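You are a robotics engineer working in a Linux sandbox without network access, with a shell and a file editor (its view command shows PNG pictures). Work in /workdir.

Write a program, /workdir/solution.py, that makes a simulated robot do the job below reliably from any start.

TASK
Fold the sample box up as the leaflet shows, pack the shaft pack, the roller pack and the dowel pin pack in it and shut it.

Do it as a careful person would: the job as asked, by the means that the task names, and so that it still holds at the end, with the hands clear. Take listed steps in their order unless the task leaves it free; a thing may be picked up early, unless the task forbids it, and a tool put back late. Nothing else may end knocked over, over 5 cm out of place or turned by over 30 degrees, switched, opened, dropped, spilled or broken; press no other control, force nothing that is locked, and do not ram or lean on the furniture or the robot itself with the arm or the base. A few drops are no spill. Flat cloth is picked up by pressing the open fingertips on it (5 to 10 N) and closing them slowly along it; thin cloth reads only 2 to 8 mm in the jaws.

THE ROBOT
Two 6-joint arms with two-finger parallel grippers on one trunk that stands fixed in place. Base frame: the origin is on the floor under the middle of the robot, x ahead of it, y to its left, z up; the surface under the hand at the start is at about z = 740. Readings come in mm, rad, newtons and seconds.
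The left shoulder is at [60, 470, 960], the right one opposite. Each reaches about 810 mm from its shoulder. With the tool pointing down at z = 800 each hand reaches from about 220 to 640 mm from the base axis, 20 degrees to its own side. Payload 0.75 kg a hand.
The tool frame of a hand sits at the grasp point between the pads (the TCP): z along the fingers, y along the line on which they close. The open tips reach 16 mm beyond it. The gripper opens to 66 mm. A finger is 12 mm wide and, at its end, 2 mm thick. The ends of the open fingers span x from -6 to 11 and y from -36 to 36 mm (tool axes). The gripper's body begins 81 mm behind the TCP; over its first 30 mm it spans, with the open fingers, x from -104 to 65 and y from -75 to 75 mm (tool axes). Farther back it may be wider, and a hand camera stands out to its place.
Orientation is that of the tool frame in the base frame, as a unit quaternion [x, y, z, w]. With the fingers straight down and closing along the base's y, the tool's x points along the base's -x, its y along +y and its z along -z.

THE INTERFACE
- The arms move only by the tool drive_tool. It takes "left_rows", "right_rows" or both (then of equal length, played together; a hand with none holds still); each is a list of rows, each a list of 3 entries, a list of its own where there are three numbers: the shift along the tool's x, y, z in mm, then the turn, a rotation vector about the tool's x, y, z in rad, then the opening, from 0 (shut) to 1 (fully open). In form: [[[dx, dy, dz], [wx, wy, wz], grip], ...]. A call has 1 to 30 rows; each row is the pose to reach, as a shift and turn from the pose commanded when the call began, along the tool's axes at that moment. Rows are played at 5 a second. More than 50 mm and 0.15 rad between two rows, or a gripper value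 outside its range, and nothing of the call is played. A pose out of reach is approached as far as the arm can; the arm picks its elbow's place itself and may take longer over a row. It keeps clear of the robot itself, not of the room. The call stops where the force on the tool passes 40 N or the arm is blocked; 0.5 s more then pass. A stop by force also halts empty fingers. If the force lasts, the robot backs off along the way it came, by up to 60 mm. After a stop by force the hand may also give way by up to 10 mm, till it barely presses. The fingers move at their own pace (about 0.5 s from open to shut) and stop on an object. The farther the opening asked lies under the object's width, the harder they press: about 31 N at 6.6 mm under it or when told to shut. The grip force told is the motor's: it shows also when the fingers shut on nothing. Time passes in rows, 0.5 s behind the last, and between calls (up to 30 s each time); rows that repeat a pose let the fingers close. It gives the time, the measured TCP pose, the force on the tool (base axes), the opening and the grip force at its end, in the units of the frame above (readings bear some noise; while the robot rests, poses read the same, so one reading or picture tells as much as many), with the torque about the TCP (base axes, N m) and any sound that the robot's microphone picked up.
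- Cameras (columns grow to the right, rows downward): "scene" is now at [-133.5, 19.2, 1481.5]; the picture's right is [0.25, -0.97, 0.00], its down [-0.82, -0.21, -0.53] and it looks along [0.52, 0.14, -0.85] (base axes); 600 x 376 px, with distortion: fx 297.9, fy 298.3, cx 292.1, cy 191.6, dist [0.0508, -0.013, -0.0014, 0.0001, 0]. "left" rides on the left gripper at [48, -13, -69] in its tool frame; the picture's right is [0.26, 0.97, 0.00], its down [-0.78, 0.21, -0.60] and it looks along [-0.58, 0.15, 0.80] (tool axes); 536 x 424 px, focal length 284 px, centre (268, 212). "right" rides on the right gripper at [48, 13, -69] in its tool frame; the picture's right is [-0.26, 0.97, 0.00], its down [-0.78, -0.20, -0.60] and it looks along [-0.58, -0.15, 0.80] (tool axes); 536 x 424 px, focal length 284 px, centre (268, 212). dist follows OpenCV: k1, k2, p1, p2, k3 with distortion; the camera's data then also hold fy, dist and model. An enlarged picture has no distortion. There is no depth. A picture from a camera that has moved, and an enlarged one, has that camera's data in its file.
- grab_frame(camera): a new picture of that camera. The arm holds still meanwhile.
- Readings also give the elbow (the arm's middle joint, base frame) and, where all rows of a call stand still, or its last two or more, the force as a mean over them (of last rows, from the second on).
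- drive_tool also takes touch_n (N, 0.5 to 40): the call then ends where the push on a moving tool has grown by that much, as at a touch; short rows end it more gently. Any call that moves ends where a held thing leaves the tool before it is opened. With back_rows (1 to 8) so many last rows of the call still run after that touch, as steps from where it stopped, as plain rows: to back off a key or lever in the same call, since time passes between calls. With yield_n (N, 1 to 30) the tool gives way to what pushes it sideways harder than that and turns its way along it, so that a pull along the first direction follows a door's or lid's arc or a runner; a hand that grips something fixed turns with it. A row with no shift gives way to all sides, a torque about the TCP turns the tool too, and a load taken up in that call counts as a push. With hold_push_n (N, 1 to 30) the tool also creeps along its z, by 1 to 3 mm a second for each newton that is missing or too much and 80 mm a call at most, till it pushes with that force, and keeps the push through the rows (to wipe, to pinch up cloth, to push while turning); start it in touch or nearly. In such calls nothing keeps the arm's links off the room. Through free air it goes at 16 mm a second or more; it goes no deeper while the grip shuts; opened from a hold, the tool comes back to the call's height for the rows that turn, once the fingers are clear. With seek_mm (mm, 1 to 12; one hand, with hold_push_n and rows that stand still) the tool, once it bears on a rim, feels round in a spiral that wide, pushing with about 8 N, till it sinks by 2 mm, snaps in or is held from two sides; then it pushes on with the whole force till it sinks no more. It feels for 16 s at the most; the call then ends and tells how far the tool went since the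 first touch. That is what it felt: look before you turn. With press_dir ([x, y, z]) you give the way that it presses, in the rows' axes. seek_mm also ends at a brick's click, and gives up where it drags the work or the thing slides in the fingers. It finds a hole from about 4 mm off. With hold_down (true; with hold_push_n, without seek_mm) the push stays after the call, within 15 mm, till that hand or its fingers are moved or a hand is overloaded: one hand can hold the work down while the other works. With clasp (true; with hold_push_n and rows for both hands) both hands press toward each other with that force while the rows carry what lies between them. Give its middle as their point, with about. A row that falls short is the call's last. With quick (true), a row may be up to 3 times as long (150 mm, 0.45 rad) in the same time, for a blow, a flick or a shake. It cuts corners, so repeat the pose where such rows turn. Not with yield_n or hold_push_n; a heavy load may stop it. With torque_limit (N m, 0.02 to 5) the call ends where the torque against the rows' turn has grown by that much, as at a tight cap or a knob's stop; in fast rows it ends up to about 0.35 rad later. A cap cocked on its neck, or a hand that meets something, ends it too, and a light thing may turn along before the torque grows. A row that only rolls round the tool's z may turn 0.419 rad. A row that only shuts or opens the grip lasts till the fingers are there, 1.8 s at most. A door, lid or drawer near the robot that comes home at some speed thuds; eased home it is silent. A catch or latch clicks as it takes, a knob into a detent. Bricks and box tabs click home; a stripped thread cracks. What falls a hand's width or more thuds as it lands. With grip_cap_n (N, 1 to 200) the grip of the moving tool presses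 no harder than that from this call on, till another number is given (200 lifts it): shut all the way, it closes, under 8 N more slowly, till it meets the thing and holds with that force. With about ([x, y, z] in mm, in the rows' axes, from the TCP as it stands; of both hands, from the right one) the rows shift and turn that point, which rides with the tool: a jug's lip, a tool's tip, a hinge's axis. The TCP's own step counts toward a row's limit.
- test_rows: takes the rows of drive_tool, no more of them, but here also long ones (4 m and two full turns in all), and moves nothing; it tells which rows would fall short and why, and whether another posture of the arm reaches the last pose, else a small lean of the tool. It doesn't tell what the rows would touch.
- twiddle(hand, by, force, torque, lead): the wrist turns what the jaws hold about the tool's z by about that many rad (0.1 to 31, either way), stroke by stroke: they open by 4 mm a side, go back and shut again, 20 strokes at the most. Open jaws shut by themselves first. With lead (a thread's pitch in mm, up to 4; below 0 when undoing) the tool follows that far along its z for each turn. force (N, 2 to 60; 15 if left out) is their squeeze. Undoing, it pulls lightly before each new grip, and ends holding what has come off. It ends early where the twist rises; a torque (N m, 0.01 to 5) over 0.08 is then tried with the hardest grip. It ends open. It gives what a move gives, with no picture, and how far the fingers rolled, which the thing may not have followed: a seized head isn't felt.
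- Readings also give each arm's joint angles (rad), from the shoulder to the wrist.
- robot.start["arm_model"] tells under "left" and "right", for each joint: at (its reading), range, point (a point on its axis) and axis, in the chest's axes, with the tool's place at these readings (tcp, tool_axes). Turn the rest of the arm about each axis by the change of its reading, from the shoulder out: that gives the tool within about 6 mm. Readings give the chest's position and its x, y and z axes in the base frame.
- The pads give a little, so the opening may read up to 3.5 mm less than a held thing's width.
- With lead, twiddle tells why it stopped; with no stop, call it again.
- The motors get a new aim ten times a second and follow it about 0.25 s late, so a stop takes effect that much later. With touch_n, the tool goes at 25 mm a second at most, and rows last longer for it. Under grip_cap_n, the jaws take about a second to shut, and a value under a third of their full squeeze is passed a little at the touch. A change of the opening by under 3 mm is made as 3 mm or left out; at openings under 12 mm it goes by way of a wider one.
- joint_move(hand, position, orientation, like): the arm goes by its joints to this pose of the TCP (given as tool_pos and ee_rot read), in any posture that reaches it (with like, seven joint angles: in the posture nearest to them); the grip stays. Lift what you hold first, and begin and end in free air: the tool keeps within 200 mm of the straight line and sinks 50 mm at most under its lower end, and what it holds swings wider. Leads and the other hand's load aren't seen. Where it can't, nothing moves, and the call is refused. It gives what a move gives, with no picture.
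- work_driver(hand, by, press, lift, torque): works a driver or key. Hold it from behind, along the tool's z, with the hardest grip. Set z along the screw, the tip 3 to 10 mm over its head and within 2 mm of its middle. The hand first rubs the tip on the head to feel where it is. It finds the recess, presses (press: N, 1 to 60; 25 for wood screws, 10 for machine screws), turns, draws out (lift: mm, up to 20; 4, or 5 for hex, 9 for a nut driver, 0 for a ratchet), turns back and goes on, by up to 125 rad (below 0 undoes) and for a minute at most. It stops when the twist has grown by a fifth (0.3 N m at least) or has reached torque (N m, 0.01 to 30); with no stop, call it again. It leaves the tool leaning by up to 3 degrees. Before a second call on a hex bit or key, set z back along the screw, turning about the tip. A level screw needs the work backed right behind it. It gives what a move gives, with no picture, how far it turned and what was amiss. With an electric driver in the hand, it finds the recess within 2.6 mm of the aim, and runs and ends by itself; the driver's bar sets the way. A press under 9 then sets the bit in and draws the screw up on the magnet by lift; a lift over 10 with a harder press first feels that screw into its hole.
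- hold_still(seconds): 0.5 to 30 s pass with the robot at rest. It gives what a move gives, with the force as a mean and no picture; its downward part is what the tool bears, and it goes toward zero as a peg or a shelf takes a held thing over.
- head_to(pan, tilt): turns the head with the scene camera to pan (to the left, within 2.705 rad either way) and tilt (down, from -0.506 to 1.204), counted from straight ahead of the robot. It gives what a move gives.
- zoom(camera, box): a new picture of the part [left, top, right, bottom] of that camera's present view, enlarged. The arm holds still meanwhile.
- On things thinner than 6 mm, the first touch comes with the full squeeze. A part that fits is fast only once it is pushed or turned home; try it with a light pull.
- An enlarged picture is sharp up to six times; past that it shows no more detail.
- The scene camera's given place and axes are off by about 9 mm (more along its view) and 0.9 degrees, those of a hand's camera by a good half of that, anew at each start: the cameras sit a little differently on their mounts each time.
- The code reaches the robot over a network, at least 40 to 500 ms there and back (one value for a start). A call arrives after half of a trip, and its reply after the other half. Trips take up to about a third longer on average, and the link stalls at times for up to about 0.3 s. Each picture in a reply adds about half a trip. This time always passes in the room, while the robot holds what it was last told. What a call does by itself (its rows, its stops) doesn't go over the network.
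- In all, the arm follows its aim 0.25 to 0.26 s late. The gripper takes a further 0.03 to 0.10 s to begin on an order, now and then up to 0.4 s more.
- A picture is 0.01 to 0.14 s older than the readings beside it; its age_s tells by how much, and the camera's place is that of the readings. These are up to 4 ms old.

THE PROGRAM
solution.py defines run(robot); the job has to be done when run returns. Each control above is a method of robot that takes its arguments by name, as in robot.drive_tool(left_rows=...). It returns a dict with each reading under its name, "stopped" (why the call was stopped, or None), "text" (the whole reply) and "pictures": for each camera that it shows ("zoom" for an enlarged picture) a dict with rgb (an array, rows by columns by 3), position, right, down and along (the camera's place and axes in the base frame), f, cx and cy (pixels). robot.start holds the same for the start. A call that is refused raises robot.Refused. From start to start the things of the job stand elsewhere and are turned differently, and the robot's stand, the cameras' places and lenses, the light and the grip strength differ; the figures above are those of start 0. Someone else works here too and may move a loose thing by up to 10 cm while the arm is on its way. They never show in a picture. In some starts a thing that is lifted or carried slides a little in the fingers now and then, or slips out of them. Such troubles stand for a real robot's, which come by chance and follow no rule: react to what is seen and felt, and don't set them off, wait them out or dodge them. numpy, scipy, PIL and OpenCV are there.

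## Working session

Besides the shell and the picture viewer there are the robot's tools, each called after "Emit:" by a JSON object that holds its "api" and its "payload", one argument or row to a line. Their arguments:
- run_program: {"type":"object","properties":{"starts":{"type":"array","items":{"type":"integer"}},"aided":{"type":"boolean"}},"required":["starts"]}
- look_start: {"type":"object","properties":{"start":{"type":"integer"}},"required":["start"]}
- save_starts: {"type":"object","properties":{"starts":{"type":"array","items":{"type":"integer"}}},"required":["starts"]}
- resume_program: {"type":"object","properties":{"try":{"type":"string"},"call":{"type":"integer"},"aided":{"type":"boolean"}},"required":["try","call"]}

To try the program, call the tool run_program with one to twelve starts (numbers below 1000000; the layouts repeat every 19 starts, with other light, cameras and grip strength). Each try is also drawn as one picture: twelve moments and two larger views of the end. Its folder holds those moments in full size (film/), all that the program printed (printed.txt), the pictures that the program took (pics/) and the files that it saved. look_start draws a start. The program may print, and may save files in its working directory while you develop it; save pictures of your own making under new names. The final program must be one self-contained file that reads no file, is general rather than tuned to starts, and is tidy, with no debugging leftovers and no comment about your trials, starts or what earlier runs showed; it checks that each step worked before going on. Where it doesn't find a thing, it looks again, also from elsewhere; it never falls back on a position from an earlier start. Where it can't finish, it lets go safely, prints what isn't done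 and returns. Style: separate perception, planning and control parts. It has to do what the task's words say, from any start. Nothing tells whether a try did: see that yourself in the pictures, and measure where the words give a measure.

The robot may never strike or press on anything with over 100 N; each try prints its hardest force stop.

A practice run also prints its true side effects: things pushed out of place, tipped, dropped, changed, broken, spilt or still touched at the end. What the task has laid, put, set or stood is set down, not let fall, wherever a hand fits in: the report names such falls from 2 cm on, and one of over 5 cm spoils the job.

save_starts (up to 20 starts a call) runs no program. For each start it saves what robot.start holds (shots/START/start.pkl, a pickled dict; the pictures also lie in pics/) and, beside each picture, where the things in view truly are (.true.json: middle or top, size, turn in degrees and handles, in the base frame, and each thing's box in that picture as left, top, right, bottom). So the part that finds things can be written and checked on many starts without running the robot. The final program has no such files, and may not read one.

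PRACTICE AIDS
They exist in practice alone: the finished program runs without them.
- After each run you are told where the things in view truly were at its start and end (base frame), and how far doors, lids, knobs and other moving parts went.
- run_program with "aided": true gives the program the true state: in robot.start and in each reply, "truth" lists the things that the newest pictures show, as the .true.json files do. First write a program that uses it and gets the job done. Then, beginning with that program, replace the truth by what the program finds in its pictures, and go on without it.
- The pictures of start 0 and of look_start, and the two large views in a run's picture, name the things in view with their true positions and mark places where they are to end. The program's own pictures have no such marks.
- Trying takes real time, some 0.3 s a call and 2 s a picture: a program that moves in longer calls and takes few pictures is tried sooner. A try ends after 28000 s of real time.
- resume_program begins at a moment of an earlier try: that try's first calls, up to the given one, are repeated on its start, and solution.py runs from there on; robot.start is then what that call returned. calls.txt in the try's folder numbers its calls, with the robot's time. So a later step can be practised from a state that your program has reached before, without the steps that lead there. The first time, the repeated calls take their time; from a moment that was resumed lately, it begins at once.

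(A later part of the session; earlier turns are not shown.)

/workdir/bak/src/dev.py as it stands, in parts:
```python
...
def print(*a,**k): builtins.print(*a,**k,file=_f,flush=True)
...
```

Emit:
{"api": "run_program", "payload": {
  "starts": [84,85,86,87,88,89,90,91,92,93,94,95]
}}

```text
start 84: the program ran to its end; ended at 917 s after 563 calls; force stops 2, the hardest at 41 N; side effects: none; picture: runs/074_start84/film.png
truly, at the start (base frame, mm): sample box middle [452.0, 286.0, 741.0], turned 2.0 degrees; shaft pack middle [360.0, 72.0, 752.0], turned 2.0 degrees; sample box inside top [452.0, 288.0, 743.0], turned 2.0 degrees; roller pack middle [487.0, -61.0, 754.0], turned -93.0 degrees; dowel pin pack middle [596.0, -116.0, 750.0], turned -76.0 degrees; sample box left side middle [329.0, 282.0, 741.0], turned to 0.0 degrees (shut 90.0, open 0.0); sample box left front ear middle [332.0, 175.0, 741.0], turned to -0.0 degrees (shut 90.0, open 0.0); sample box front wall middle [455.0, 178.0, 741.0], turned to -0.0 degrees (shut 90.0, open 0.0); sample box inner wall middle [457.0, 119.0, 741.0], turned to -0.0 degrees (shut 90.0, open 0.0); sample box left back ear middle [326.0, 390.0, 741.0], turned to 0.0 degrees (shut 90.0, open 0.0); sample box wall top middle [456.0, 148.0, 741.0], turned to -0.0 degrees (shut 90.0, open 0.0); sample box back wall middle [449.0, 394.0, 741.0], turned to -0.0 degrees (shut 90.0, open 0.0); sample box right side middle [575.0, 290.0, 741.0], turned to 0.0 degrees (shut 90.0, open 0.0); sample box right front ear middle [578.0, 182.0, 741.0], turned to -0.0 degrees (shut 90.0, open 0.0); sample box left lid wing middle [333.0, 497.0, 741.0], turned to 0.0 degrees (shut 90.0, open 0.0);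 sample box lid middle [446.0, 497.0, 741.0], turned to 0.0 degrees (shut 90.0, open 0.0)
truly, at the end (base frame, mm): sample box middle [391.0, -75.0, 741.0], turned -3.0 degrees; shaft pack middle [395.0, -30.0, 755.0], turned -4.0 degrees
truly, parts that move: sample box left side turns from 90 (shut) to 0 (open) degrees: 0 at the start, 0 to 155.5 on the way, 89.5 at the end; sample box left front ear turns from 90 (shut) to 0 (open) degrees: -0 at the start, -62.7 to 160.4 on the way, 89.6 at the end; sample box front wall turns from 90 (shut) to 0 (open) degrees: -0 at the start, -0.1 to 90.5 on the way, 89.5 at the end; sample box inner wall turns from 90 (shut) to 0 (open) degrees: -0 at the start, -0 to 154.8 on the way, 94.3 at the end; sample box left back ear turns from 90 (shut) to 0 (open) degrees: 0 at the start, -62.6 to 161.1 on the way, 90 at the end; sample box wall top turns from 90 (shut) to 0 (open) degrees: -0 at the start, -0.4 to 87.7 on the way, 84.9 at the end; sample box back wall turns from 90 (shut) to 0 (open) degrees: -0 at the start, -0.1 to 90.5 on the way, 87.6 at the end; sample box right side turns from 90 (shut) to 0 (open) degrees: 0 at the start, 0 to 160.4 on the way, 89.5 at the end
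The box is folded, packed and shut.

start 85: the program ran to its end; ended at 1044 s after 552 calls; force stops 2, the hardest at 45 N; side effects: none; picture: runs/074_start85/film.png
truly, at the start (base frame, mm): sample box middle [449.0, 279.0, 741.0], turned 33.0 degrees; shaft pack middle [280.0, -40.0, 752.0], turned 128.0 degrees; sample box inside top [449.0, 280.0, 743.0], turned 33.0 degrees; roller pack middle [406.0, -105.0, 754.0], turned 97.0 degrees; dowel pin pack middle [515.0, -56.0, 750.0], turned -139.0 degrees; sample box back wall middle [390.0, 369.0, 741.0], turned to -0.0 degrees (shut 90.0, open 0.0); sample box left front ear middle [405.0, 121.0, 741.0], turned to -0.0 degrees (shut 90.0, open 0.0); sample box right back ear middle [494.0, 436.0, 741.0], turned to 0.0 degrees (shut 90.0, open 0.0); sample box right side middle [553.0, 346.0, 741.0], turned to 0.0 degrees (shut 90.0, open 0.0); sample box lid middle [334.0, 455.0, 741.0], turned to 0.0 degrees (shut 90.0, open 0.0); sample box left back ear middle [288.0, 301.0, 741.0], turned to 0.0 degrees (shut 90.0, open 0.0); sample box left side middle [346.0, 211.0, 741.0], turned to 0.0 degrees (shut 90.0, open 0.0); sample box right lid wing middle [426.0, 520.0, 741.0], turned to 0.0 degrees (shut 90.0, open 0.0); sample box front wall middle [509.0, 188.0, 741.0], turned to -0.0 degrees (shut 90.0, open 0.0); sample box left lid wing middle [238.0, 397.0, 741.0], turned to 0.0 degrees (shut 90.0, open 0.0); sample box right front ear middle [611.0, 256.0, 741.0], turned to -0.0 degrees (shut 90.0, open 0.0)
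truly, at the end (base frame, mm): sample box middle [389.0, -71.0, 741.0], turned -3.0 degrees
truly, parts that move: sample box back wall turns from 90 (shut) to 0 (open) degrees: -0 at the start, -0.1 to 90.5 on the way, 87.6 at the end; sample box left front ear turns from 90 (shut) to 0 (open) degrees: -0 at the start, -65.6 to 161.5 on the way, 89.6 at the end; sample box right back ear turns from 90 (shut) to 0 (open) degrees: 0 at the start, -73.1 to 161.1 on the way, 90.4 at the end; sample box right side turns from 90 (shut) to 0 (open) degrees: 0 at the start, 0 to 160.3 on the way, 89.5 at the end; sample box lid turns from 90 (shut) to 0 (open) degrees: 0 at the start, -2.1 to 92.5 on the way, 92.5 at the end; sample box left back ear turns from 90 (shut) to 0 (open) degrees: 0 at the start, -65.5 to 162.3 on the way, 90 at the end; sample box left side turns from 90 (shut) to 0 (open) degrees: 0 at the start, 0 to 156.2 on the way, 89.5 at the end; sample box right lid wing turns from 90 (shut) to 0 (open) degrees: 0 at the start, 0 to 172 on the way, 93.3 at the end
The box is folded, packed and shut.

start 86: the program ran to its end; ended at 911 s after 551 calls; force stops 1, the hardest at 40 N; side effects: none; picture: runs/074_start86/film.png
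truly, at the start (base frame, mm): sample box middle [347.0, 102.0, 741.0], turned -10.0 degrees; shaft pack middle [576.0, -216.0, 752.0], turned 97.0 degrees; sample box inside top [348.0, 104.0, 743.0], turned -10.0 degrees; roller pack middle [481.0, -209.0, 754.0], turned 160.0 degrees; dowel pin pack middle [258.0, -245.0, 750.0], turned -124.0 degrees; sample box front wall middle [328.0, -4.0, 741.0], turned to -0.0 degrees (shut 90.0, open 0.0); sample box left front ear middle [207.0, 18.0, 741.0], turned to -0.0 degrees (shut 90.0, open 0.0); sample box wall top middle [323.0, -34.0, 741.0], turned to -0.0 degrees (shut 90.0, open 0.0); sample box left side middle [226.0, 124.0, 741.0], turned to 0.0 degrees (shut 90.0, open 0.0); sample box inner wall middle [318.0, -63.0, 741.0], turned to -0.0 degrees (shut 90.0, open 0.0); sample box back wall middle [366.0, 209.0, 741.0], turned to -0.0 degrees (shut 90.0, open 0.0); sample box right front ear middle [450.0, -25.0, 741.0], turned to -0.0 degrees (shut 90.0, open 0.0); sample box left back ear middle [245.0, 229.0, 741.0], turned to 0.0 degrees (shut 90.0, open 0.0); sample box right side middle [469.0, 81.0, 741.0], turned to 0.0 degrees (shut 90.0, open 0.0); sample box right back ear middle [487.0, 187.0, 741.0], turned to 0.0 degrees (shut 90.0, open 0.0); sample box lid middle [384.0, 310.0, 741.0], turned to 0.0 degrees (shut 90.0, open 0.0)
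truly, at the end (base frame, mm): sample box middle [416.0, -82.0, 741.0], turned 3.0 degrees; dowel pin pack middle [446.0, -93.0, 753.0], turned -87.0 degrees
truly, parts that move: sample box front wall turns from 90 (shut) to 0 (open) degrees: -0 at the start, -0.1 to 90.5 on the way, 89.5 at the end; sample box left front ear turns from 90 (shut) to 0 (open) degrees: -0 at the start, -78 to 161.2 on the way, 89.6 at the end; sample box wall top turns from 90 (shut) to 0 (open) degrees: -0 at the start, -0.3 to 88.1 on the way, 85.5 at the end; sample box left side turns from 90 (shut) to 0 (open) degrees: 0 at the start, 0 to 161 on the way, 89.5 at the end; sample box inner wall turns from 90 (shut) to 0 (open) degrees: -0 at the start, -0 to 154.9 on the way, 93.7 at the end; sample box back wall turns from 90 (shut) to 0 (open) degrees: -0 at the start, -0.5 to 90.5 on the way, 87.6 at the end; sample box right front ear turns from 90 (shut) to 0 (open) degrees: -0 at the start, -75.6 to 158.7 on the way, 89.6 at the end; sample box left back ear turns from 90 (shut) to 0 (open) degrees: 0 at the start, -73.6 to 162.8 on the way, 90 at the end
The box is folded, packed and shut.

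start 87: the program ran to its end; ended at 864 s after 529 calls; force stops 2, the hardest at 41 N; side effects: none; picture: runs/074_start87/film.png
truly, at the start (base frame, mm): sample box middle [406.0, 254.0, 741.0], turned 14.0 degrees; shaft pack middle [493.0, -35.0, 752.0], turned 7.0 degrees; sample box inside top [406.0, 256.0, 743.0], turned 14.0 degrees; roller pack middle [362.0, -108.0, 754.0], turned 89.0 degrees; dowel pin pack middle [549.0, -201.0, 750.0], turned 108.0 degrees; sample box left side middle [287.0, 225.0, 741.0], turned to 0.0 degrees (shut 90.0, open 0.0); sample box left back ear middle [261.0, 329.0, 741.0], turned to 0.0 degrees (shut 90.0, open 0.0); sample box back wall middle [380.0, 359.0, 741.0], turned to -0.0 degrees (shut 90.0, open 0.0); sample box inner wall middle [447.0, 92.0, 741.0], turned to -0.0 degrees (shut 90.0, open 0.0); sample box left front ear middle [313.0, 120.0, 741.0], turned to -0.0 degrees (shut 90.0, open 0.0); sample box front wall middle [432.0, 149.0, 741.0], turned to -0.0 degrees (shut 90.0, open 0.0); sample box wall top middle [440.0, 120.0, 741.0], turned to -0.0 degrees (shut 90.0, open 0.0); sample box right side middle [526.0, 284.0, 741.0], turned to 0.0 degrees (shut 90.0, open 0.0); sample box left lid wing middle [246.0, 435.0, 741.0], turned to 0.0 degrees (shut 90.0, open 0.0); sample box lid middle [356.0, 459.0, 741.0], turned to 0.0 degrees (shut 90.0, open 0.0); sample box right back ear middle [500.0, 388.0, 741.0], turned to 0.0 degrees (shut 90.0, open 0.0)
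truly, at the end (base frame, mm): sample box middle [396.0, -79.0, 741.0], turned -3.0 degrees; dowel pin pack middle [425.0, -93.0, 753.0], turned 88.0 degrees
truly, parts that move: sample box left side turns from 90 (shut) to 0 (open) degrees: 0 at the start, 0 to 151.4 on the way, 89.5 at the end; sample box left back ear turns from 90 (shut) to 0 (open) degrees: 0 at the start, -46.7 to 159.8 on the way, 90.3 at the end; sample box back wall turns from 90 (shut) to 0 (open) degrees: -0 at the start, -0 to 90.5 on the way, 89.8 at the end; sample box inner wall turns from 90 (shut) to 0 (open) degrees: -0 at the start, -0 to 154.8 on the way, 94.1 at the end; sample box left front ear turns from 90 (shut) to 0 (open) degrees: -0 at the start, -46.7 to 161.3 on the way, 89.6 at the end; sample box front wall turns from 90 (shut) to 0 (open) degrees: -0 at the start, -0.1 to 90.6 on the way, 89.5 at the end; sample box wall top turns from 90 (shut) to 0 (open) degrees: -0 at the start, -0.3 to 87.8 on the way, 85.1 at the end; sample box right side turns from 90 (shut) to 0 (open) degrees: 0 at the start, 0 to 160.4 on the way, 89.5 at the end
The box is folded, packed and shut.

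start 88: the program ran to its end; ended at 868 s after 594 calls; force stops 1, the hardest at 40 N; side effects: none; picture: runs/074_start88/film.png
truly, at the start (base frame, mm): sample box middle [347.0, 155.0, 741.0], turned -19.0 degrees; shaft pack middle [289.0, -106.0, 752.0], turned 24.0 degrees; sample box inside top [348.0, 157.0, 743.0], turned -19.0 degrees; roller pack middle [338.0, -238.0, 754.0], turned 174.0 degrees; dowel pin pack middle [514.0, -202.0, 750.0], turned 32.0 degrees; sample box back wall middle [382.0, 258.0, 741.0], turned to -0.0 degrees (shut 90.0, open 0.0); sample box right side middle [464.0, 116.0, 741.0], turned to 0.0 degrees (shut 90.0, open 0.0); sample box right back ear middle [498.0, 218.0, 741.0], turned to 0.0 degrees (shut 90.0, open 0.0); sample box front wall middle [313.0, 53.0, 741.0], turned to -0.0 degrees (shut 90.0, open 0.0); sample box left side middle [231.0, 194.0, 741.0], turned to 0.0 degrees (shut 90.0, open 0.0); sample box left back ear middle [265.0, 296.0, 741.0], turned to 0.0 degrees (shut 90.0, open 0.0); sample box wall top middle [303.0, 24.0, 741.0], turned to -0.0 degrees (shut 90.0, open 0.0); sample box lid middle [415.0, 355.0, 741.0], turned to 0.0 degrees (shut 90.0, open 0.0); sample box right front ear middle [430.0, 14.0, 741.0], turned to -0.0 degrees (shut 90.0, open 0.0); sample box right lid wing middle [522.0, 323.0, 741.0], turned to 0.0 degrees (shut 90.0, open 0.0); sample box inner wall middle [294.0, -4.0, 741.0], turned to -0.0 degrees (shut 90.0, open 0.0)
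truly, at the end (base frame, mm): sample box middle [406.0, -86.0, 741.0], turned -1.0 degrees; shaft pack middle [407.0, -40.0, 755.0], turned -1.0 degrees
truly, parts that move: sample box back wall turns from 90 (shut) to 0 (open) degrees: -0 at the start, -0.1 to 90.5 on the way, 87.6 at the end; sample box right side turns from 90 (shut) to 0 (open) degrees: 0 at the start, 0 to 160.9 on the way, 89.5 at the end; sample box right back ear turns from 90 (shut) to 0 (open) degrees: 0 at the start, -72 to 159.8 on the way, 90 at the end; sample box front wall turns from 90 (shut) to 0 (open) degrees: -0 at the start, -0.1 to 90.5 on the way, 89.5 at the end; sample box left side turns from 90 (shut) to 0 (open) degrees: 0 at the start, 0 to 161.1 on the way, 89.5 at the end; sample box left back ear turns from 90 (shut) to 0 (open) degrees: 0 at the start, -73.6 to 161.9 on the way, 90 at the end; sample box wall top turns from 90 (shut) to 0 (open) degrees: -0 at the start, -0.4 to 87.2 on the way, 84.4 at the end; sample box lid turns from 90 (shut) to 0 (open) degrees: 0 at the start, -2 to 92.5 on the way, 92.5 at the end
The box is folded, packed and shut.

start 89: the program ran to its end; ended at 892 s after 588 calls; force stops 2, the hardest at 41 N; side effects: none; picture: runs/074_start89/film.png
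truly, at the start (base frame, mm): sample box middle [348.0, 208.0, 741.0], turned -8.0 degrees; shaft pack middle [524.0, -1.0, 752.0], turned 161.0 degrees; sample box inside top [348.0, 210.0, 743.0], turned -8.0 degrees; roller pack middle [302.0, -178.0, 754.0], turned -113.0 degrees; dowel pin pack middle [271.0, -68.0, 750.0], turned -140.0 degrees; sample box inner wall middle [326.0, 42.0, 741.0], turned to -0.0 degrees (shut 90.0, open 0.0); sample box wall top middle [330.0, 71.0, 741.0], turned to -0.0 degrees (shut 90.0, open 0.0); sample box front wall middle [334.0, 101.0, 741.0], turned to -0.0 degrees (shut 90.0, open 0.0); sample box back wall middle [363.0, 315.0, 741.0], turned to -0.0 degrees (shut 90.0, open 0.0); sample box right front ear middle [456.0, 85.0, 741.0], turned to -0.0 degrees (shut 90.0, open 0.0); sample box right side middle [470.0, 192.0, 741.0], turned to 0.0 degrees (shut 90.0, open 0.0); sample box left side middle [226.0, 224.0, 741.0], turned to 0.0 degrees (shut 90.0, open 0.0); sample box right back ear middle [485.0, 298.0, 741.0], turned to 0.0 degrees (shut 90.0, open 0.0); sample box left back ear middle [241.0, 331.0, 741.0], turned to 0.0 degrees (shut 90.0, open 0.0); sample box left front ear middle [212.0, 118.0, 741.0], turned to -0.0 degrees (shut 90.0, open 0.0); sample box lid middle [376.0, 417.0, 741.0], turned to 0.0 degrees (shut 90.0, open 0.0)
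truly, at the end (base frame, mm): sample box middle [395.0, -82.0, 741.0], turned -2.0 degrees; shaft pack middle [398.0, -35.0, 755.0], turned 178.0 degrees
truly, parts that move: sample box inner wall turns from 90 (shut) to 0 (open) degrees: -0 at the start, -0 to 154.8 on the way, 93.7 at the end; sample box wall top turns from 90 (shut) to 0 (open) degrees: -0 at the start, -0.4 to 87.9 on the way, 85.5 at the end; sample box front wall turns from 90 (shut) to 0 (open) degrees: -0 at the start, -0.1 to 90.5 on the way, 89.5 at the end; sample box back wall turns from 90 (shut) to 0 (open) degrees: -0 at the start, -0.9 to 90.5 on the way, 90.3 at the end; sample box right front ear turns from 90 (shut) to 0 (open) degrees: -0 at the start, -75.5 to 163.8 on the way, 89.6 at the end; sample box right side turns from 90 (shut) to 0 (open) degrees: 0 at the start, 0 to 160.3 on the way, 89.5 at the end; sample box left side turns from 90 (shut) to 0 (open) degrees: 0 at the start, 0 to 160.8 on the way, 89.5 at the end; sample box right back ear turns from 90 (shut) to 0 (open) degrees: 0 at the start, -73.4 to 161.1 on the way, 90 at the end
The box is folded, packed and shut.

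start 90: the program ran to its end; ended at 787 s after 533 calls; force stops 2, the hardest at 41 N; side effects: none; picture: runs/074_start90/film.png
truly, at the start (base frame, mm): sample box middle [381.0, 134.0, 741.0], turned 1.0 degrees; shaft pack middle [302.0, -165.0, 752.0], turned -91.0 degrees; sample box inside top [381.0, 136.0, 743.0], turned 1.0 degrees; roller pack middle [577.0, -126.0, 754.0], turned -45.0 degrees; dowel pin pack middle [434.0, -125.0, 750.0], turned -151.0 degrees; sample box back wall middle [380.0, 243.0, 741.0], turned to -0.0 degrees (shut 90.0, open 0.0); sample box right side middle [504.0, 136.0, 741.0], turned to 0.0 degrees (shut 90.0, open 0.0); sample box left side middle [258.0, 133.0, 741.0], turned to 0.0 degrees (shut 90.0, open 0.0); sample box right back ear middle [503.0, 243.0, 741.0], turned to 0.0 degrees (shut 90.0, open 0.0); sample box front wall middle [382.0, 26.0, 741.0], turned to -0.0 degrees (shut 90.0, open 0.0); sample box left back ear middle [257.0, 241.0, 741.0], turned to 0.0 degrees (shut 90.0, open 0.0); sample box wall top middle [382.0, -4.0, 741.0], turned to -0.0 degrees (shut 90.0, open 0.0); sample box inner wall middle [383.0, -33.0, 741.0], turned to -0.0 degrees (shut 90.0, open 0.0); sample box lid middle [379.0, 346.0, 741.0], turned to 0.0 degrees (shut 90.0, open 0.0); sample box right front ear middle [505.0, 28.0, 741.0], turned to -0.0 degrees (shut 90.0, open 0.0); sample box left front ear middle [259.0, 26.0, 741.0], turned to -0.0 degrees (shut 90.0, open 0.0)
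truly, at the end (base frame, mm): sample box middle [407.0, -86.0, 741.0], turned -1.0 degrees; shaft pack middle [407.0, -41.0, 755.0], turned 179.0 degrees
truly, parts that move: sample box back wall turns from 90 (shut) to 0 (open) degrees: -0 at the start, -0 to 90.5 on the way, 87.6 at the end; sample box right side turns from 90 (shut) to 0 (open) degrees: 0 at the start, 0 to 161.1 on the way, 89.5 at the end; sample box left side turns from 90 (shut) to 0 (open) degrees: 0 at the start, 0 to 161 on the way, 89.5 at the end; sample box right back ear turns from 90 (shut) to 0 (open) degrees: 0 at the start, -73.4 to 159.5 on the way, 90 at the end; sample box front wall turns from 90 (shut) to 0 (open) degrees: -0 at the start, -0.1 to 90.5 on the way, 89.5 at the end; sample box left back ear turns from 90 (shut) to 0 (open) degrees: 0 at the start, -73.7 to 161.3 on the way, 90 at the end; sample box wall top turns from 90 (shut) to 0 (open) degrees: -0 at the start, -0.2 to 87.3 on the way, 84.7 at the end; sample box inner wall turns from 90 (shut) to 0 (open) degrees: -0 at the start, -0 to 154.8 on the way, 94.5 at the end
The box is folded, packed and shut.

start 91: the program ran to its end; ended at 853 s after 551 calls; force stops 3, the hardest at 42 N; side effects: none; picture: runs/074_start91/film.png
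truly, at the start (base frame, mm): sample box middle [407.0, 132.0, 741.0], turned 33.0 degrees; shaft pack middle [382.0, -106.0, 752.0], turned -26.0 degrees; sample box inside top [406.0, 133.0, 743.0], turned 33.0 degrees; roller pack middle [418.0, -284.0, 754.0], turned 133.0 degrees; dowel pin pack middle [551.0, -136.0, 750.0], turned -80.0 degrees; sample box back wall middle [348.0, 222.0, 741.0], turned to -0.0 degrees (shut 90.0, open 0.0); sample box left back ear middle [246.0, 155.0, 741.0], turned to 0.0 degrees (shut 90.0, open 0.0); sample box left side middle [304.0, 64.0, 741.0], turned to 0.0 degrees (shut 90.0, open 0.0); sample box right back ear middle [452.0, 289.0, 741.0], turned to 0.0 degrees (shut 90.0, open 0.0); sample box right side middle [511.0, 199.0, 741.0], turned to 0.0 degrees (shut 90.0, open 0.0); sample box lid middle [292.0, 309.0, 741.0], turned to 0.0 degrees (shut 90.0, open 0.0); sample box front wall middle [466.0, 41.0, 741.0], turned to -0.0 degrees (shut 90.0, open 0.0); sample box left lid wing middle [196.0, 250.0, 741.0], turned to 0.0 degrees (shut 90.0, open 0.0); sample box right lid wing middle [385.0, 373.0, 741.0], turned to 0.0 degrees (shut 90.0, open 0.0); sample box wall top middle [483.0, 16.0, 741.0], turned to -0.0 degrees (shut 90.0, open 0.0); sample box left front ear middle [363.0, -26.0, 741.0], turned to -0.0 degrees (shut 90.0, open 0.0)
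truly, at the end (base frame, mm): sample box middle [447.0, -104.0, 741.0], turned 9.0 degrees; shaft pack middle [439.0, -59.0, 755.0], turned 8.0 degrees; sample box inside top [446.0, -103.0, 743.0], turned 9.0 degrees
truly, parts that move: sample box back wall turns from 90 (shut) to 0 (open) degrees: -0 at the start, -0.8 to 90.5 on the way, 87.6 at the end; sample box left back ear turns from 90 (shut) to 0 (open) degrees: 0 at the start, -67.8 to 160.5 on the way, 90 at the end; sample box left side turns from 90 (shut) to 0 (open) degrees: 0 at the start, 0 to 156.8 on the way, 89.5 at the end; sample box right back ear turns from 90 (shut) to 0 (open) degrees: 0 at the start, -75.3 to 160.4 on the way, 90 at the end; sample box right side turns from 90 (shut) to 0 (open) degrees: 0 at the start, 0 to 160.4 on the way, 89.5 at the end; sample box lid turns from 90 (shut) to 0 (open) degrees: 0 at the start, -2.1 to 92.3 on the way, 92.3 at the end; sample box front wall turns from 90 (shut) to 0 (open) degrees: -0 at the start, -0.1 to 90.5 on the way, 89.5 at the end; sample box left lid wing turns from 90 (shut) to 0 (open) degrees: 0 at the start, 0 to 169.4 on the way, 92.9 at the end
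The box is folded, packed and shut.

start 92: the program ran to its end; ended at 918 s after 620 calls; force stops 2, the hardest at 40 N; side effects: none; picture: runs/074_start92/film.png
truly, at the start (base frame, mm): sample box middle [407.0, 305.0, 741.0], turned -22.0 degrees; shaft pack middle [502.0, -29.0, 752.0], turned 148.0 degrees; sample box inside top [408.0, 306.0, 743.0], turned -22.0 degrees; roller pack middle [329.0, -159.0, 754.0], turned 69.0 degrees; dowel pin pack middle [286.0, -16.0, 750.0], turned -122.0 degrees; sample box back wall middle [448.0, 405.0, 741.0], turned to -0.0 degrees (shut 90.0, open 0.0); sample box inner wall middle [344.0, 150.0, 741.0], turned to -0.0 degrees (shut 90.0, open 0.0); sample box left back ear middle [334.0, 451.0, 741.0], turned to 0.0 degrees (shut 90.0, open 0.0); sample box wall top middle [355.0, 177.0, 741.0], turned to -0.0 degrees (shut 90.0, open 0.0); sample box left side middle [293.0, 351.0, 741.0], turned to 0.0 degrees (shut 90.0, open 0.0); sample box right back ear middle [562.0, 358.0, 741.0], turned to 0.0 degrees (shut 90.0, open 0.0); sample box lid middle [487.0, 500.0, 741.0], turned to 0.0 degrees (shut 90.0, open 0.0); sample box right side middle [521.0, 258.0, 741.0], turned to 0.0 degrees (shut 90.0, open 0.0); sample box right front ear middle [480.0, 159.0, 741.0], turned to -0.0 degrees (shut 90.0, open 0.0); sample box front wall middle [366.0, 204.0, 741.0], turned to -0.0 degrees (shut 90.0, open 0.0); leaflet middle [699.0, 314.0, 873.0], turned -105.0 degrees
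truly, at the end (base frame, mm): sample box middle [443.0, -129.0, 741.0], turned 9.0 degrees; roller pack middle [412.0, -151.0, 757.0], turned 99.0 degrees
truly, parts that move: sample box back wall turns from 90 (shut) to 0 (open) degrees: -0 at the start, -0.1 to 90.5 on the way, 90.3 at the end; sample box inner wall turns from 90 (shut) to 0 (open) degrees: -0 at the start, -0 to 154.8 on the way, 94.7 at the end; sample box left back ear turns from 90 (shut) to 0 (open) degrees: 0 at the start, -73.4 to 160.1 on the way, 90 at the end; sample box wall top turns from 90 (shut) to 0 (open) degrees: -0 at the start, -0.4 to 87.3 on the way, 84.4 at the end; sample box left side turns from 90 (shut) to 0 (open) degrees: 0 at the start, 0 to 161.1 on the way, 89.5 at the end; sample box right back ear turns from 90 (shut) to 0 (open) degrees: 0 at the start, -73.4 to 158.3 on the way, 90 at the end; sample box lid turns from 90 (shut) to 0 (open) degrees: 0 at the start, -1.9 to 92.2 on the way, 92.2 at the end; sample box right side turns from 90 (shut) to 0 (open) degrees: 0 at the start, 0 to 160.2 on the way, 89.5 at the end
The box is folded, packed and shut.

start 93: the program ran to its end; ended at 861 s after 571 calls; force stops 1, the hardest at 41 N; side effects: none; picture: runs/074_start93/film.png
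truly, at the start (base frame, mm): sample box middle [293.0, 161.0, 741.0], turned -2.0 degrees; shaft pack middle [357.0, -91.0, 752.0], turned -2.0 degrees; sample box inside top [293.0, 163.0, 743.0], turned -2.0 degrees; roller pack middle [471.0, -175.0, 754.0], turned -77.0 degrees; dowel pin pack middle [371.0, -287.0, 750.0], turned 67.0 degrees; sample box inner wall middle [288.0, -6.0, 741.0], turned to -0.0 degrees (shut 90.0, open 0.0); sample box front wall middle [290.0, 53.0, 741.0], turned to -0.0 degrees (shut 90.0, open 0.0); sample box wall top middle [289.0, 23.0, 741.0], turned to -0.0 degrees (shut 90.0, open 0.0); sample box left side middle [170.0, 165.0, 741.0], turned to 0.0 degrees (shut 90.0, open 0.0); sample box right front ear middle [413.0, 50.0, 741.0], turned to -0.0 degrees (shut 90.0, open 0.0); sample box right side middle [416.0, 158.0, 741.0], turned to 0.0 degrees (shut 90.0, open 0.0); sample box back wall middle [296.0, 270.0, 741.0], turned to -0.0 degrees (shut 90.0, open 0.0); sample box left back ear middle [173.0, 272.0, 741.0], turned to 0.0 degrees (shut 90.0, open 0.0); sample box right back ear middle [419.0, 265.0, 741.0], turned to 0.0 degrees (shut 90.0, open 0.0); sample box lid middle [299.0, 372.0, 741.0], turned to 0.0 degrees (shut 90.0, open 0.0); sample box left lid wing middle [186.0, 379.0, 741.0], turned to 0.0 degrees (shut 90.0, open 0.0)
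truly, at the end (base frame, mm): sample box middle [393.0, -74.0, 741.0], turned -3.0 degrees; shaft pack middle [397.0, -27.0, 755.0], turned -3.0 degrees
truly, parts that move: sample box inner wall turns from 90 (shut) to 0 (open) degrees: -0 at the start, -0 to 154.9 on the way, 94.4 at the end; sample box front wall turns from 90 (shut) to 0 (open) degrees: -0 at the start, -0.1 to 90.5 on the way, 89.5 at the end; sample box wall top turns from 90 (shut) to 0 (open) degrees: -0 at the start, -0.4 to 88.7 on the way, 84.8 at the end; sample box left side turns from 90 (shut) to 0 (open) degrees: 0 at the start, 0 to 153.8 on the way, 89.5 at the end; sample box right front ear turns from 90 (shut) to 0 (open) degrees: -0 at the start, -74.4 to 172 on the way, 89.6 at the end; sample box right side turns from 90 (shut) to 0 (open) degrees: 0 at the start, 0 to 160 on the way, 89.5 at the end; sample box back wall turns from 90 (shut) to 0 (open) degrees: -0 at the start, -0.1 to 90.5 on the way, 90.2 at the end; sample box left back ear turns from 90 (shut) to 0 (open) degrees: 0 at the start, -49.2 to 161.2 on the way, 90 at the end
Trying again, since stopped in row 7 (right hand): the held thing left the tool; the commanded pose is now the measured one.
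The box is folded, packed and shut.

start 94: the program ran to its end; ended at 1129 s after 587 calls; force stops 2, the hardest at 44 N; side effects: none; picture: runs/074_start94/film.png
truly, at the start (base frame, mm): sample box middle [320.0, 309.0, 741.0], turned 11.0 degrees; shaft pack middle [296.0, 48.0, 752.0], turned 21.0 degrees; sample box inside top [319.0, 311.0, 743.0], turned 11.0 degrees; roller pack middle [370.0, -101.0, 754.0], turned -104.0 degrees; dowel pin pack middle [457.0, 37.0, 750.0], turned 105.0 degrees; sample box inner wall middle [350.0, 144.0, 741.0], turned to -0.0 degrees (shut 90.0, open 0.0); sample box wall top middle [345.0, 173.0, 741.0], turned to -0.0 degrees (shut 90.0, open 0.0); sample box left front ear middle [218.0, 181.0, 741.0], turned to -0.0 degrees (shut 90.0, open 0.0); sample box front wall middle [340.0, 203.0, 741.0], turned to -0.0 degrees (shut 90.0, open 0.0); sample box right back ear middle [421.0, 437.0, 741.0], turned to 0.0 degrees (shut 90.0, open 0.0); sample box back wall middle [300.0, 415.0, 741.0], turned to -0.0 degrees (shut 90.0, open 0.0); sample box right lid wing middle [391.0, 541.0, 741.0], turned to 0.0 degrees (shut 90.0, open 0.0); sample box lid middle [281.0, 517.0, 741.0], turned to 0.0 degrees (shut 90.0, open 0.0); sample box right side middle [441.0, 332.0, 741.0], turned to 0.0 degrees (shut 90.0, open 0.0); sample box lid flap middle [263.0, 613.0, 741.0], turned to 0.0 degrees (shut 90.0, open 0.0); sample box right front ear middle [460.0, 226.0, 741.0], turned to -0.0 degrees (shut 90.0, open 0.0)
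truly, at the end (base frame, mm): sample box middle [390.0, -79.0, 741.0], turned -2.0 degrees; new wheel middle [480.0, -800.0, 756.0], turned -78.0 degrees
truly, parts that move: sample box inner wall turns from 90 (shut) to 0 (open) degrees: -0 at the start, -0 to 154.8 on the way, 96.2 at the end; sample box wall top turns from 90 (shut) to 0 (open) degrees: -0 at the start, -0.4 to 87.1 on the way, 83 at the end; sample box left front ear turns from 90 (shut) to 0 (open) degrees: -0 at the start, -78.4 to 159.3 on the way, 89.6 at the end; sample box front wall turns from 90 (shut) to 0 (open) degrees: -0 at the start, -0.1 to 90.5 on the way, 89.5 at the end; sample box right back ear turns from 90 (shut) to 0 (open) degrees: 0 at the start, -74.7 to 161.1 on the way, 90 at the end; sample box back wall turns from 90 (shut) to 0 (open) degrees: -0 at the start, -0.1 to 90.5 on the way, 87.7 at the end; sample box right lid wing turns from 90 (shut) to 0 (open) degrees: 0 at the start, 0 to 172 on the way, 96.4 at the end; sample box lid turns from 90 (shut) to 0 (open) degrees: 0 at the start, -2.4 to 93.2 on the way, 93.2 at the end
The box is folded, packed and shut.

start 95: the program ran to its end; ended at 930 s after 563 calls; force stops 4, the hardest at 45 N; side effects: none; picture: runs/074_start95/film.png
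truly, at the start (base frame, mm): sample box middle [497.0, 177.0, 741.0], turned 21.0 degrees; shaft pack middle [328.0, -164.0, 752.0], turned -20.0 degrees; sample box inside top [497.0, 178.0, 743.0], turned 21.0 degrees; roller pack middle [263.0, -23.0, 754.0], turned -133.0 degrees; dowel pin pack middle [365.0, -27.0, 750.0], turned 38.0 degrees; sample box left side middle [382.0, 133.0, 741.0], turned to 0.0 degrees (shut 90.0, open 0.0); sample box left back ear middle [344.0, 234.0, 741.0], turned to 0.0 degrees (shut 90.0, open 0.0); sample box back wall middle [459.0, 278.0, 741.0], turned to -0.0 degrees (shut 90.0, open 0.0); sample box left front ear middle [420.0, 33.0, 741.0], turned to -0.0 degrees (shut 90.0, open 0.0); sample box left lid wing middle [317.0, 338.0, 741.0], turned to 0.0 degrees (shut 90.0, open 0.0); sample box lid middle [423.0, 375.0, 741.0], turned to 0.0 degrees (shut 90.0, open 0.0); sample box front wall middle [535.0, 75.0, 741.0], turned to -0.0 degrees (shut 90.0, open 0.0); sample box wall top middle [546.0, 47.0, 741.0], turned to -0.0 degrees (shut 90.0, open 0.0); sample box right side middle [613.0, 220.0, 741.0], turned to 0.0 degrees (shut 90.0, open 0.0); sample box right back ear middle [575.0, 321.0, 741.0], turned to 0.0 degrees (shut 90.0, open 0.0); sample box inner wall middle [556.0, 20.0, 741.0], turned to -0.0 degrees (shut 90.0, open 0.0)
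truly, at the end (base frame, mm): sample box middle [397.0, -75.0, 741.0], turned -1.0 degrees; shaft pack middle [397.0, -30.0, 755.0], turned -1.0 degrees
truly, parts that move: sample box left side turns from 90 (shut) to 0 (open) degrees: 0 at the start, 0 to 157.1 on the way, 89.5 at the end; sample box left back ear turns from 90 (shut) to 0 (open) degrees: 0 at the start, -68.5 to 159.3 on the way, 90 at the end; sample box back wall turns from 90 (shut) to 0 (open) degrees: -0 at the start, -0.2 to 90.5 on the way, 87.6 at the end; sample box left front ear turns from 90 (shut) to 0 (open) degrees: -0 at the start, -68.9 to 159.3 on the way, 89.6 at the end; sample box left lid wing turns from 90 (shut) to 0 (open) degrees: 0 at the start, 0 to 169.3 on the way, 91.3 at the end; sample box lid turns from 90 (shut) to 0 (open) degrees: 0 at the start, -2.1 to 92.4 on the way, 92.4 at the end; sample box front wall turns from 90 (shut) to 0 (open) degrees: -0 at the start, -0.1 to 90.5 on the way, 89.5 at the end; sample box wall top turns from 90 (shut) to 0 (open) degrees: -0 at the start, -0.3 to 86.8 on the way, 84.2 at the end
Trying again, since stopped in row 7 (left hand): the force on the tool passed its limit at 45 N (the readings are from after the stop); the commanded pose is now the measured one.
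The box is folded, packed and shut.
```

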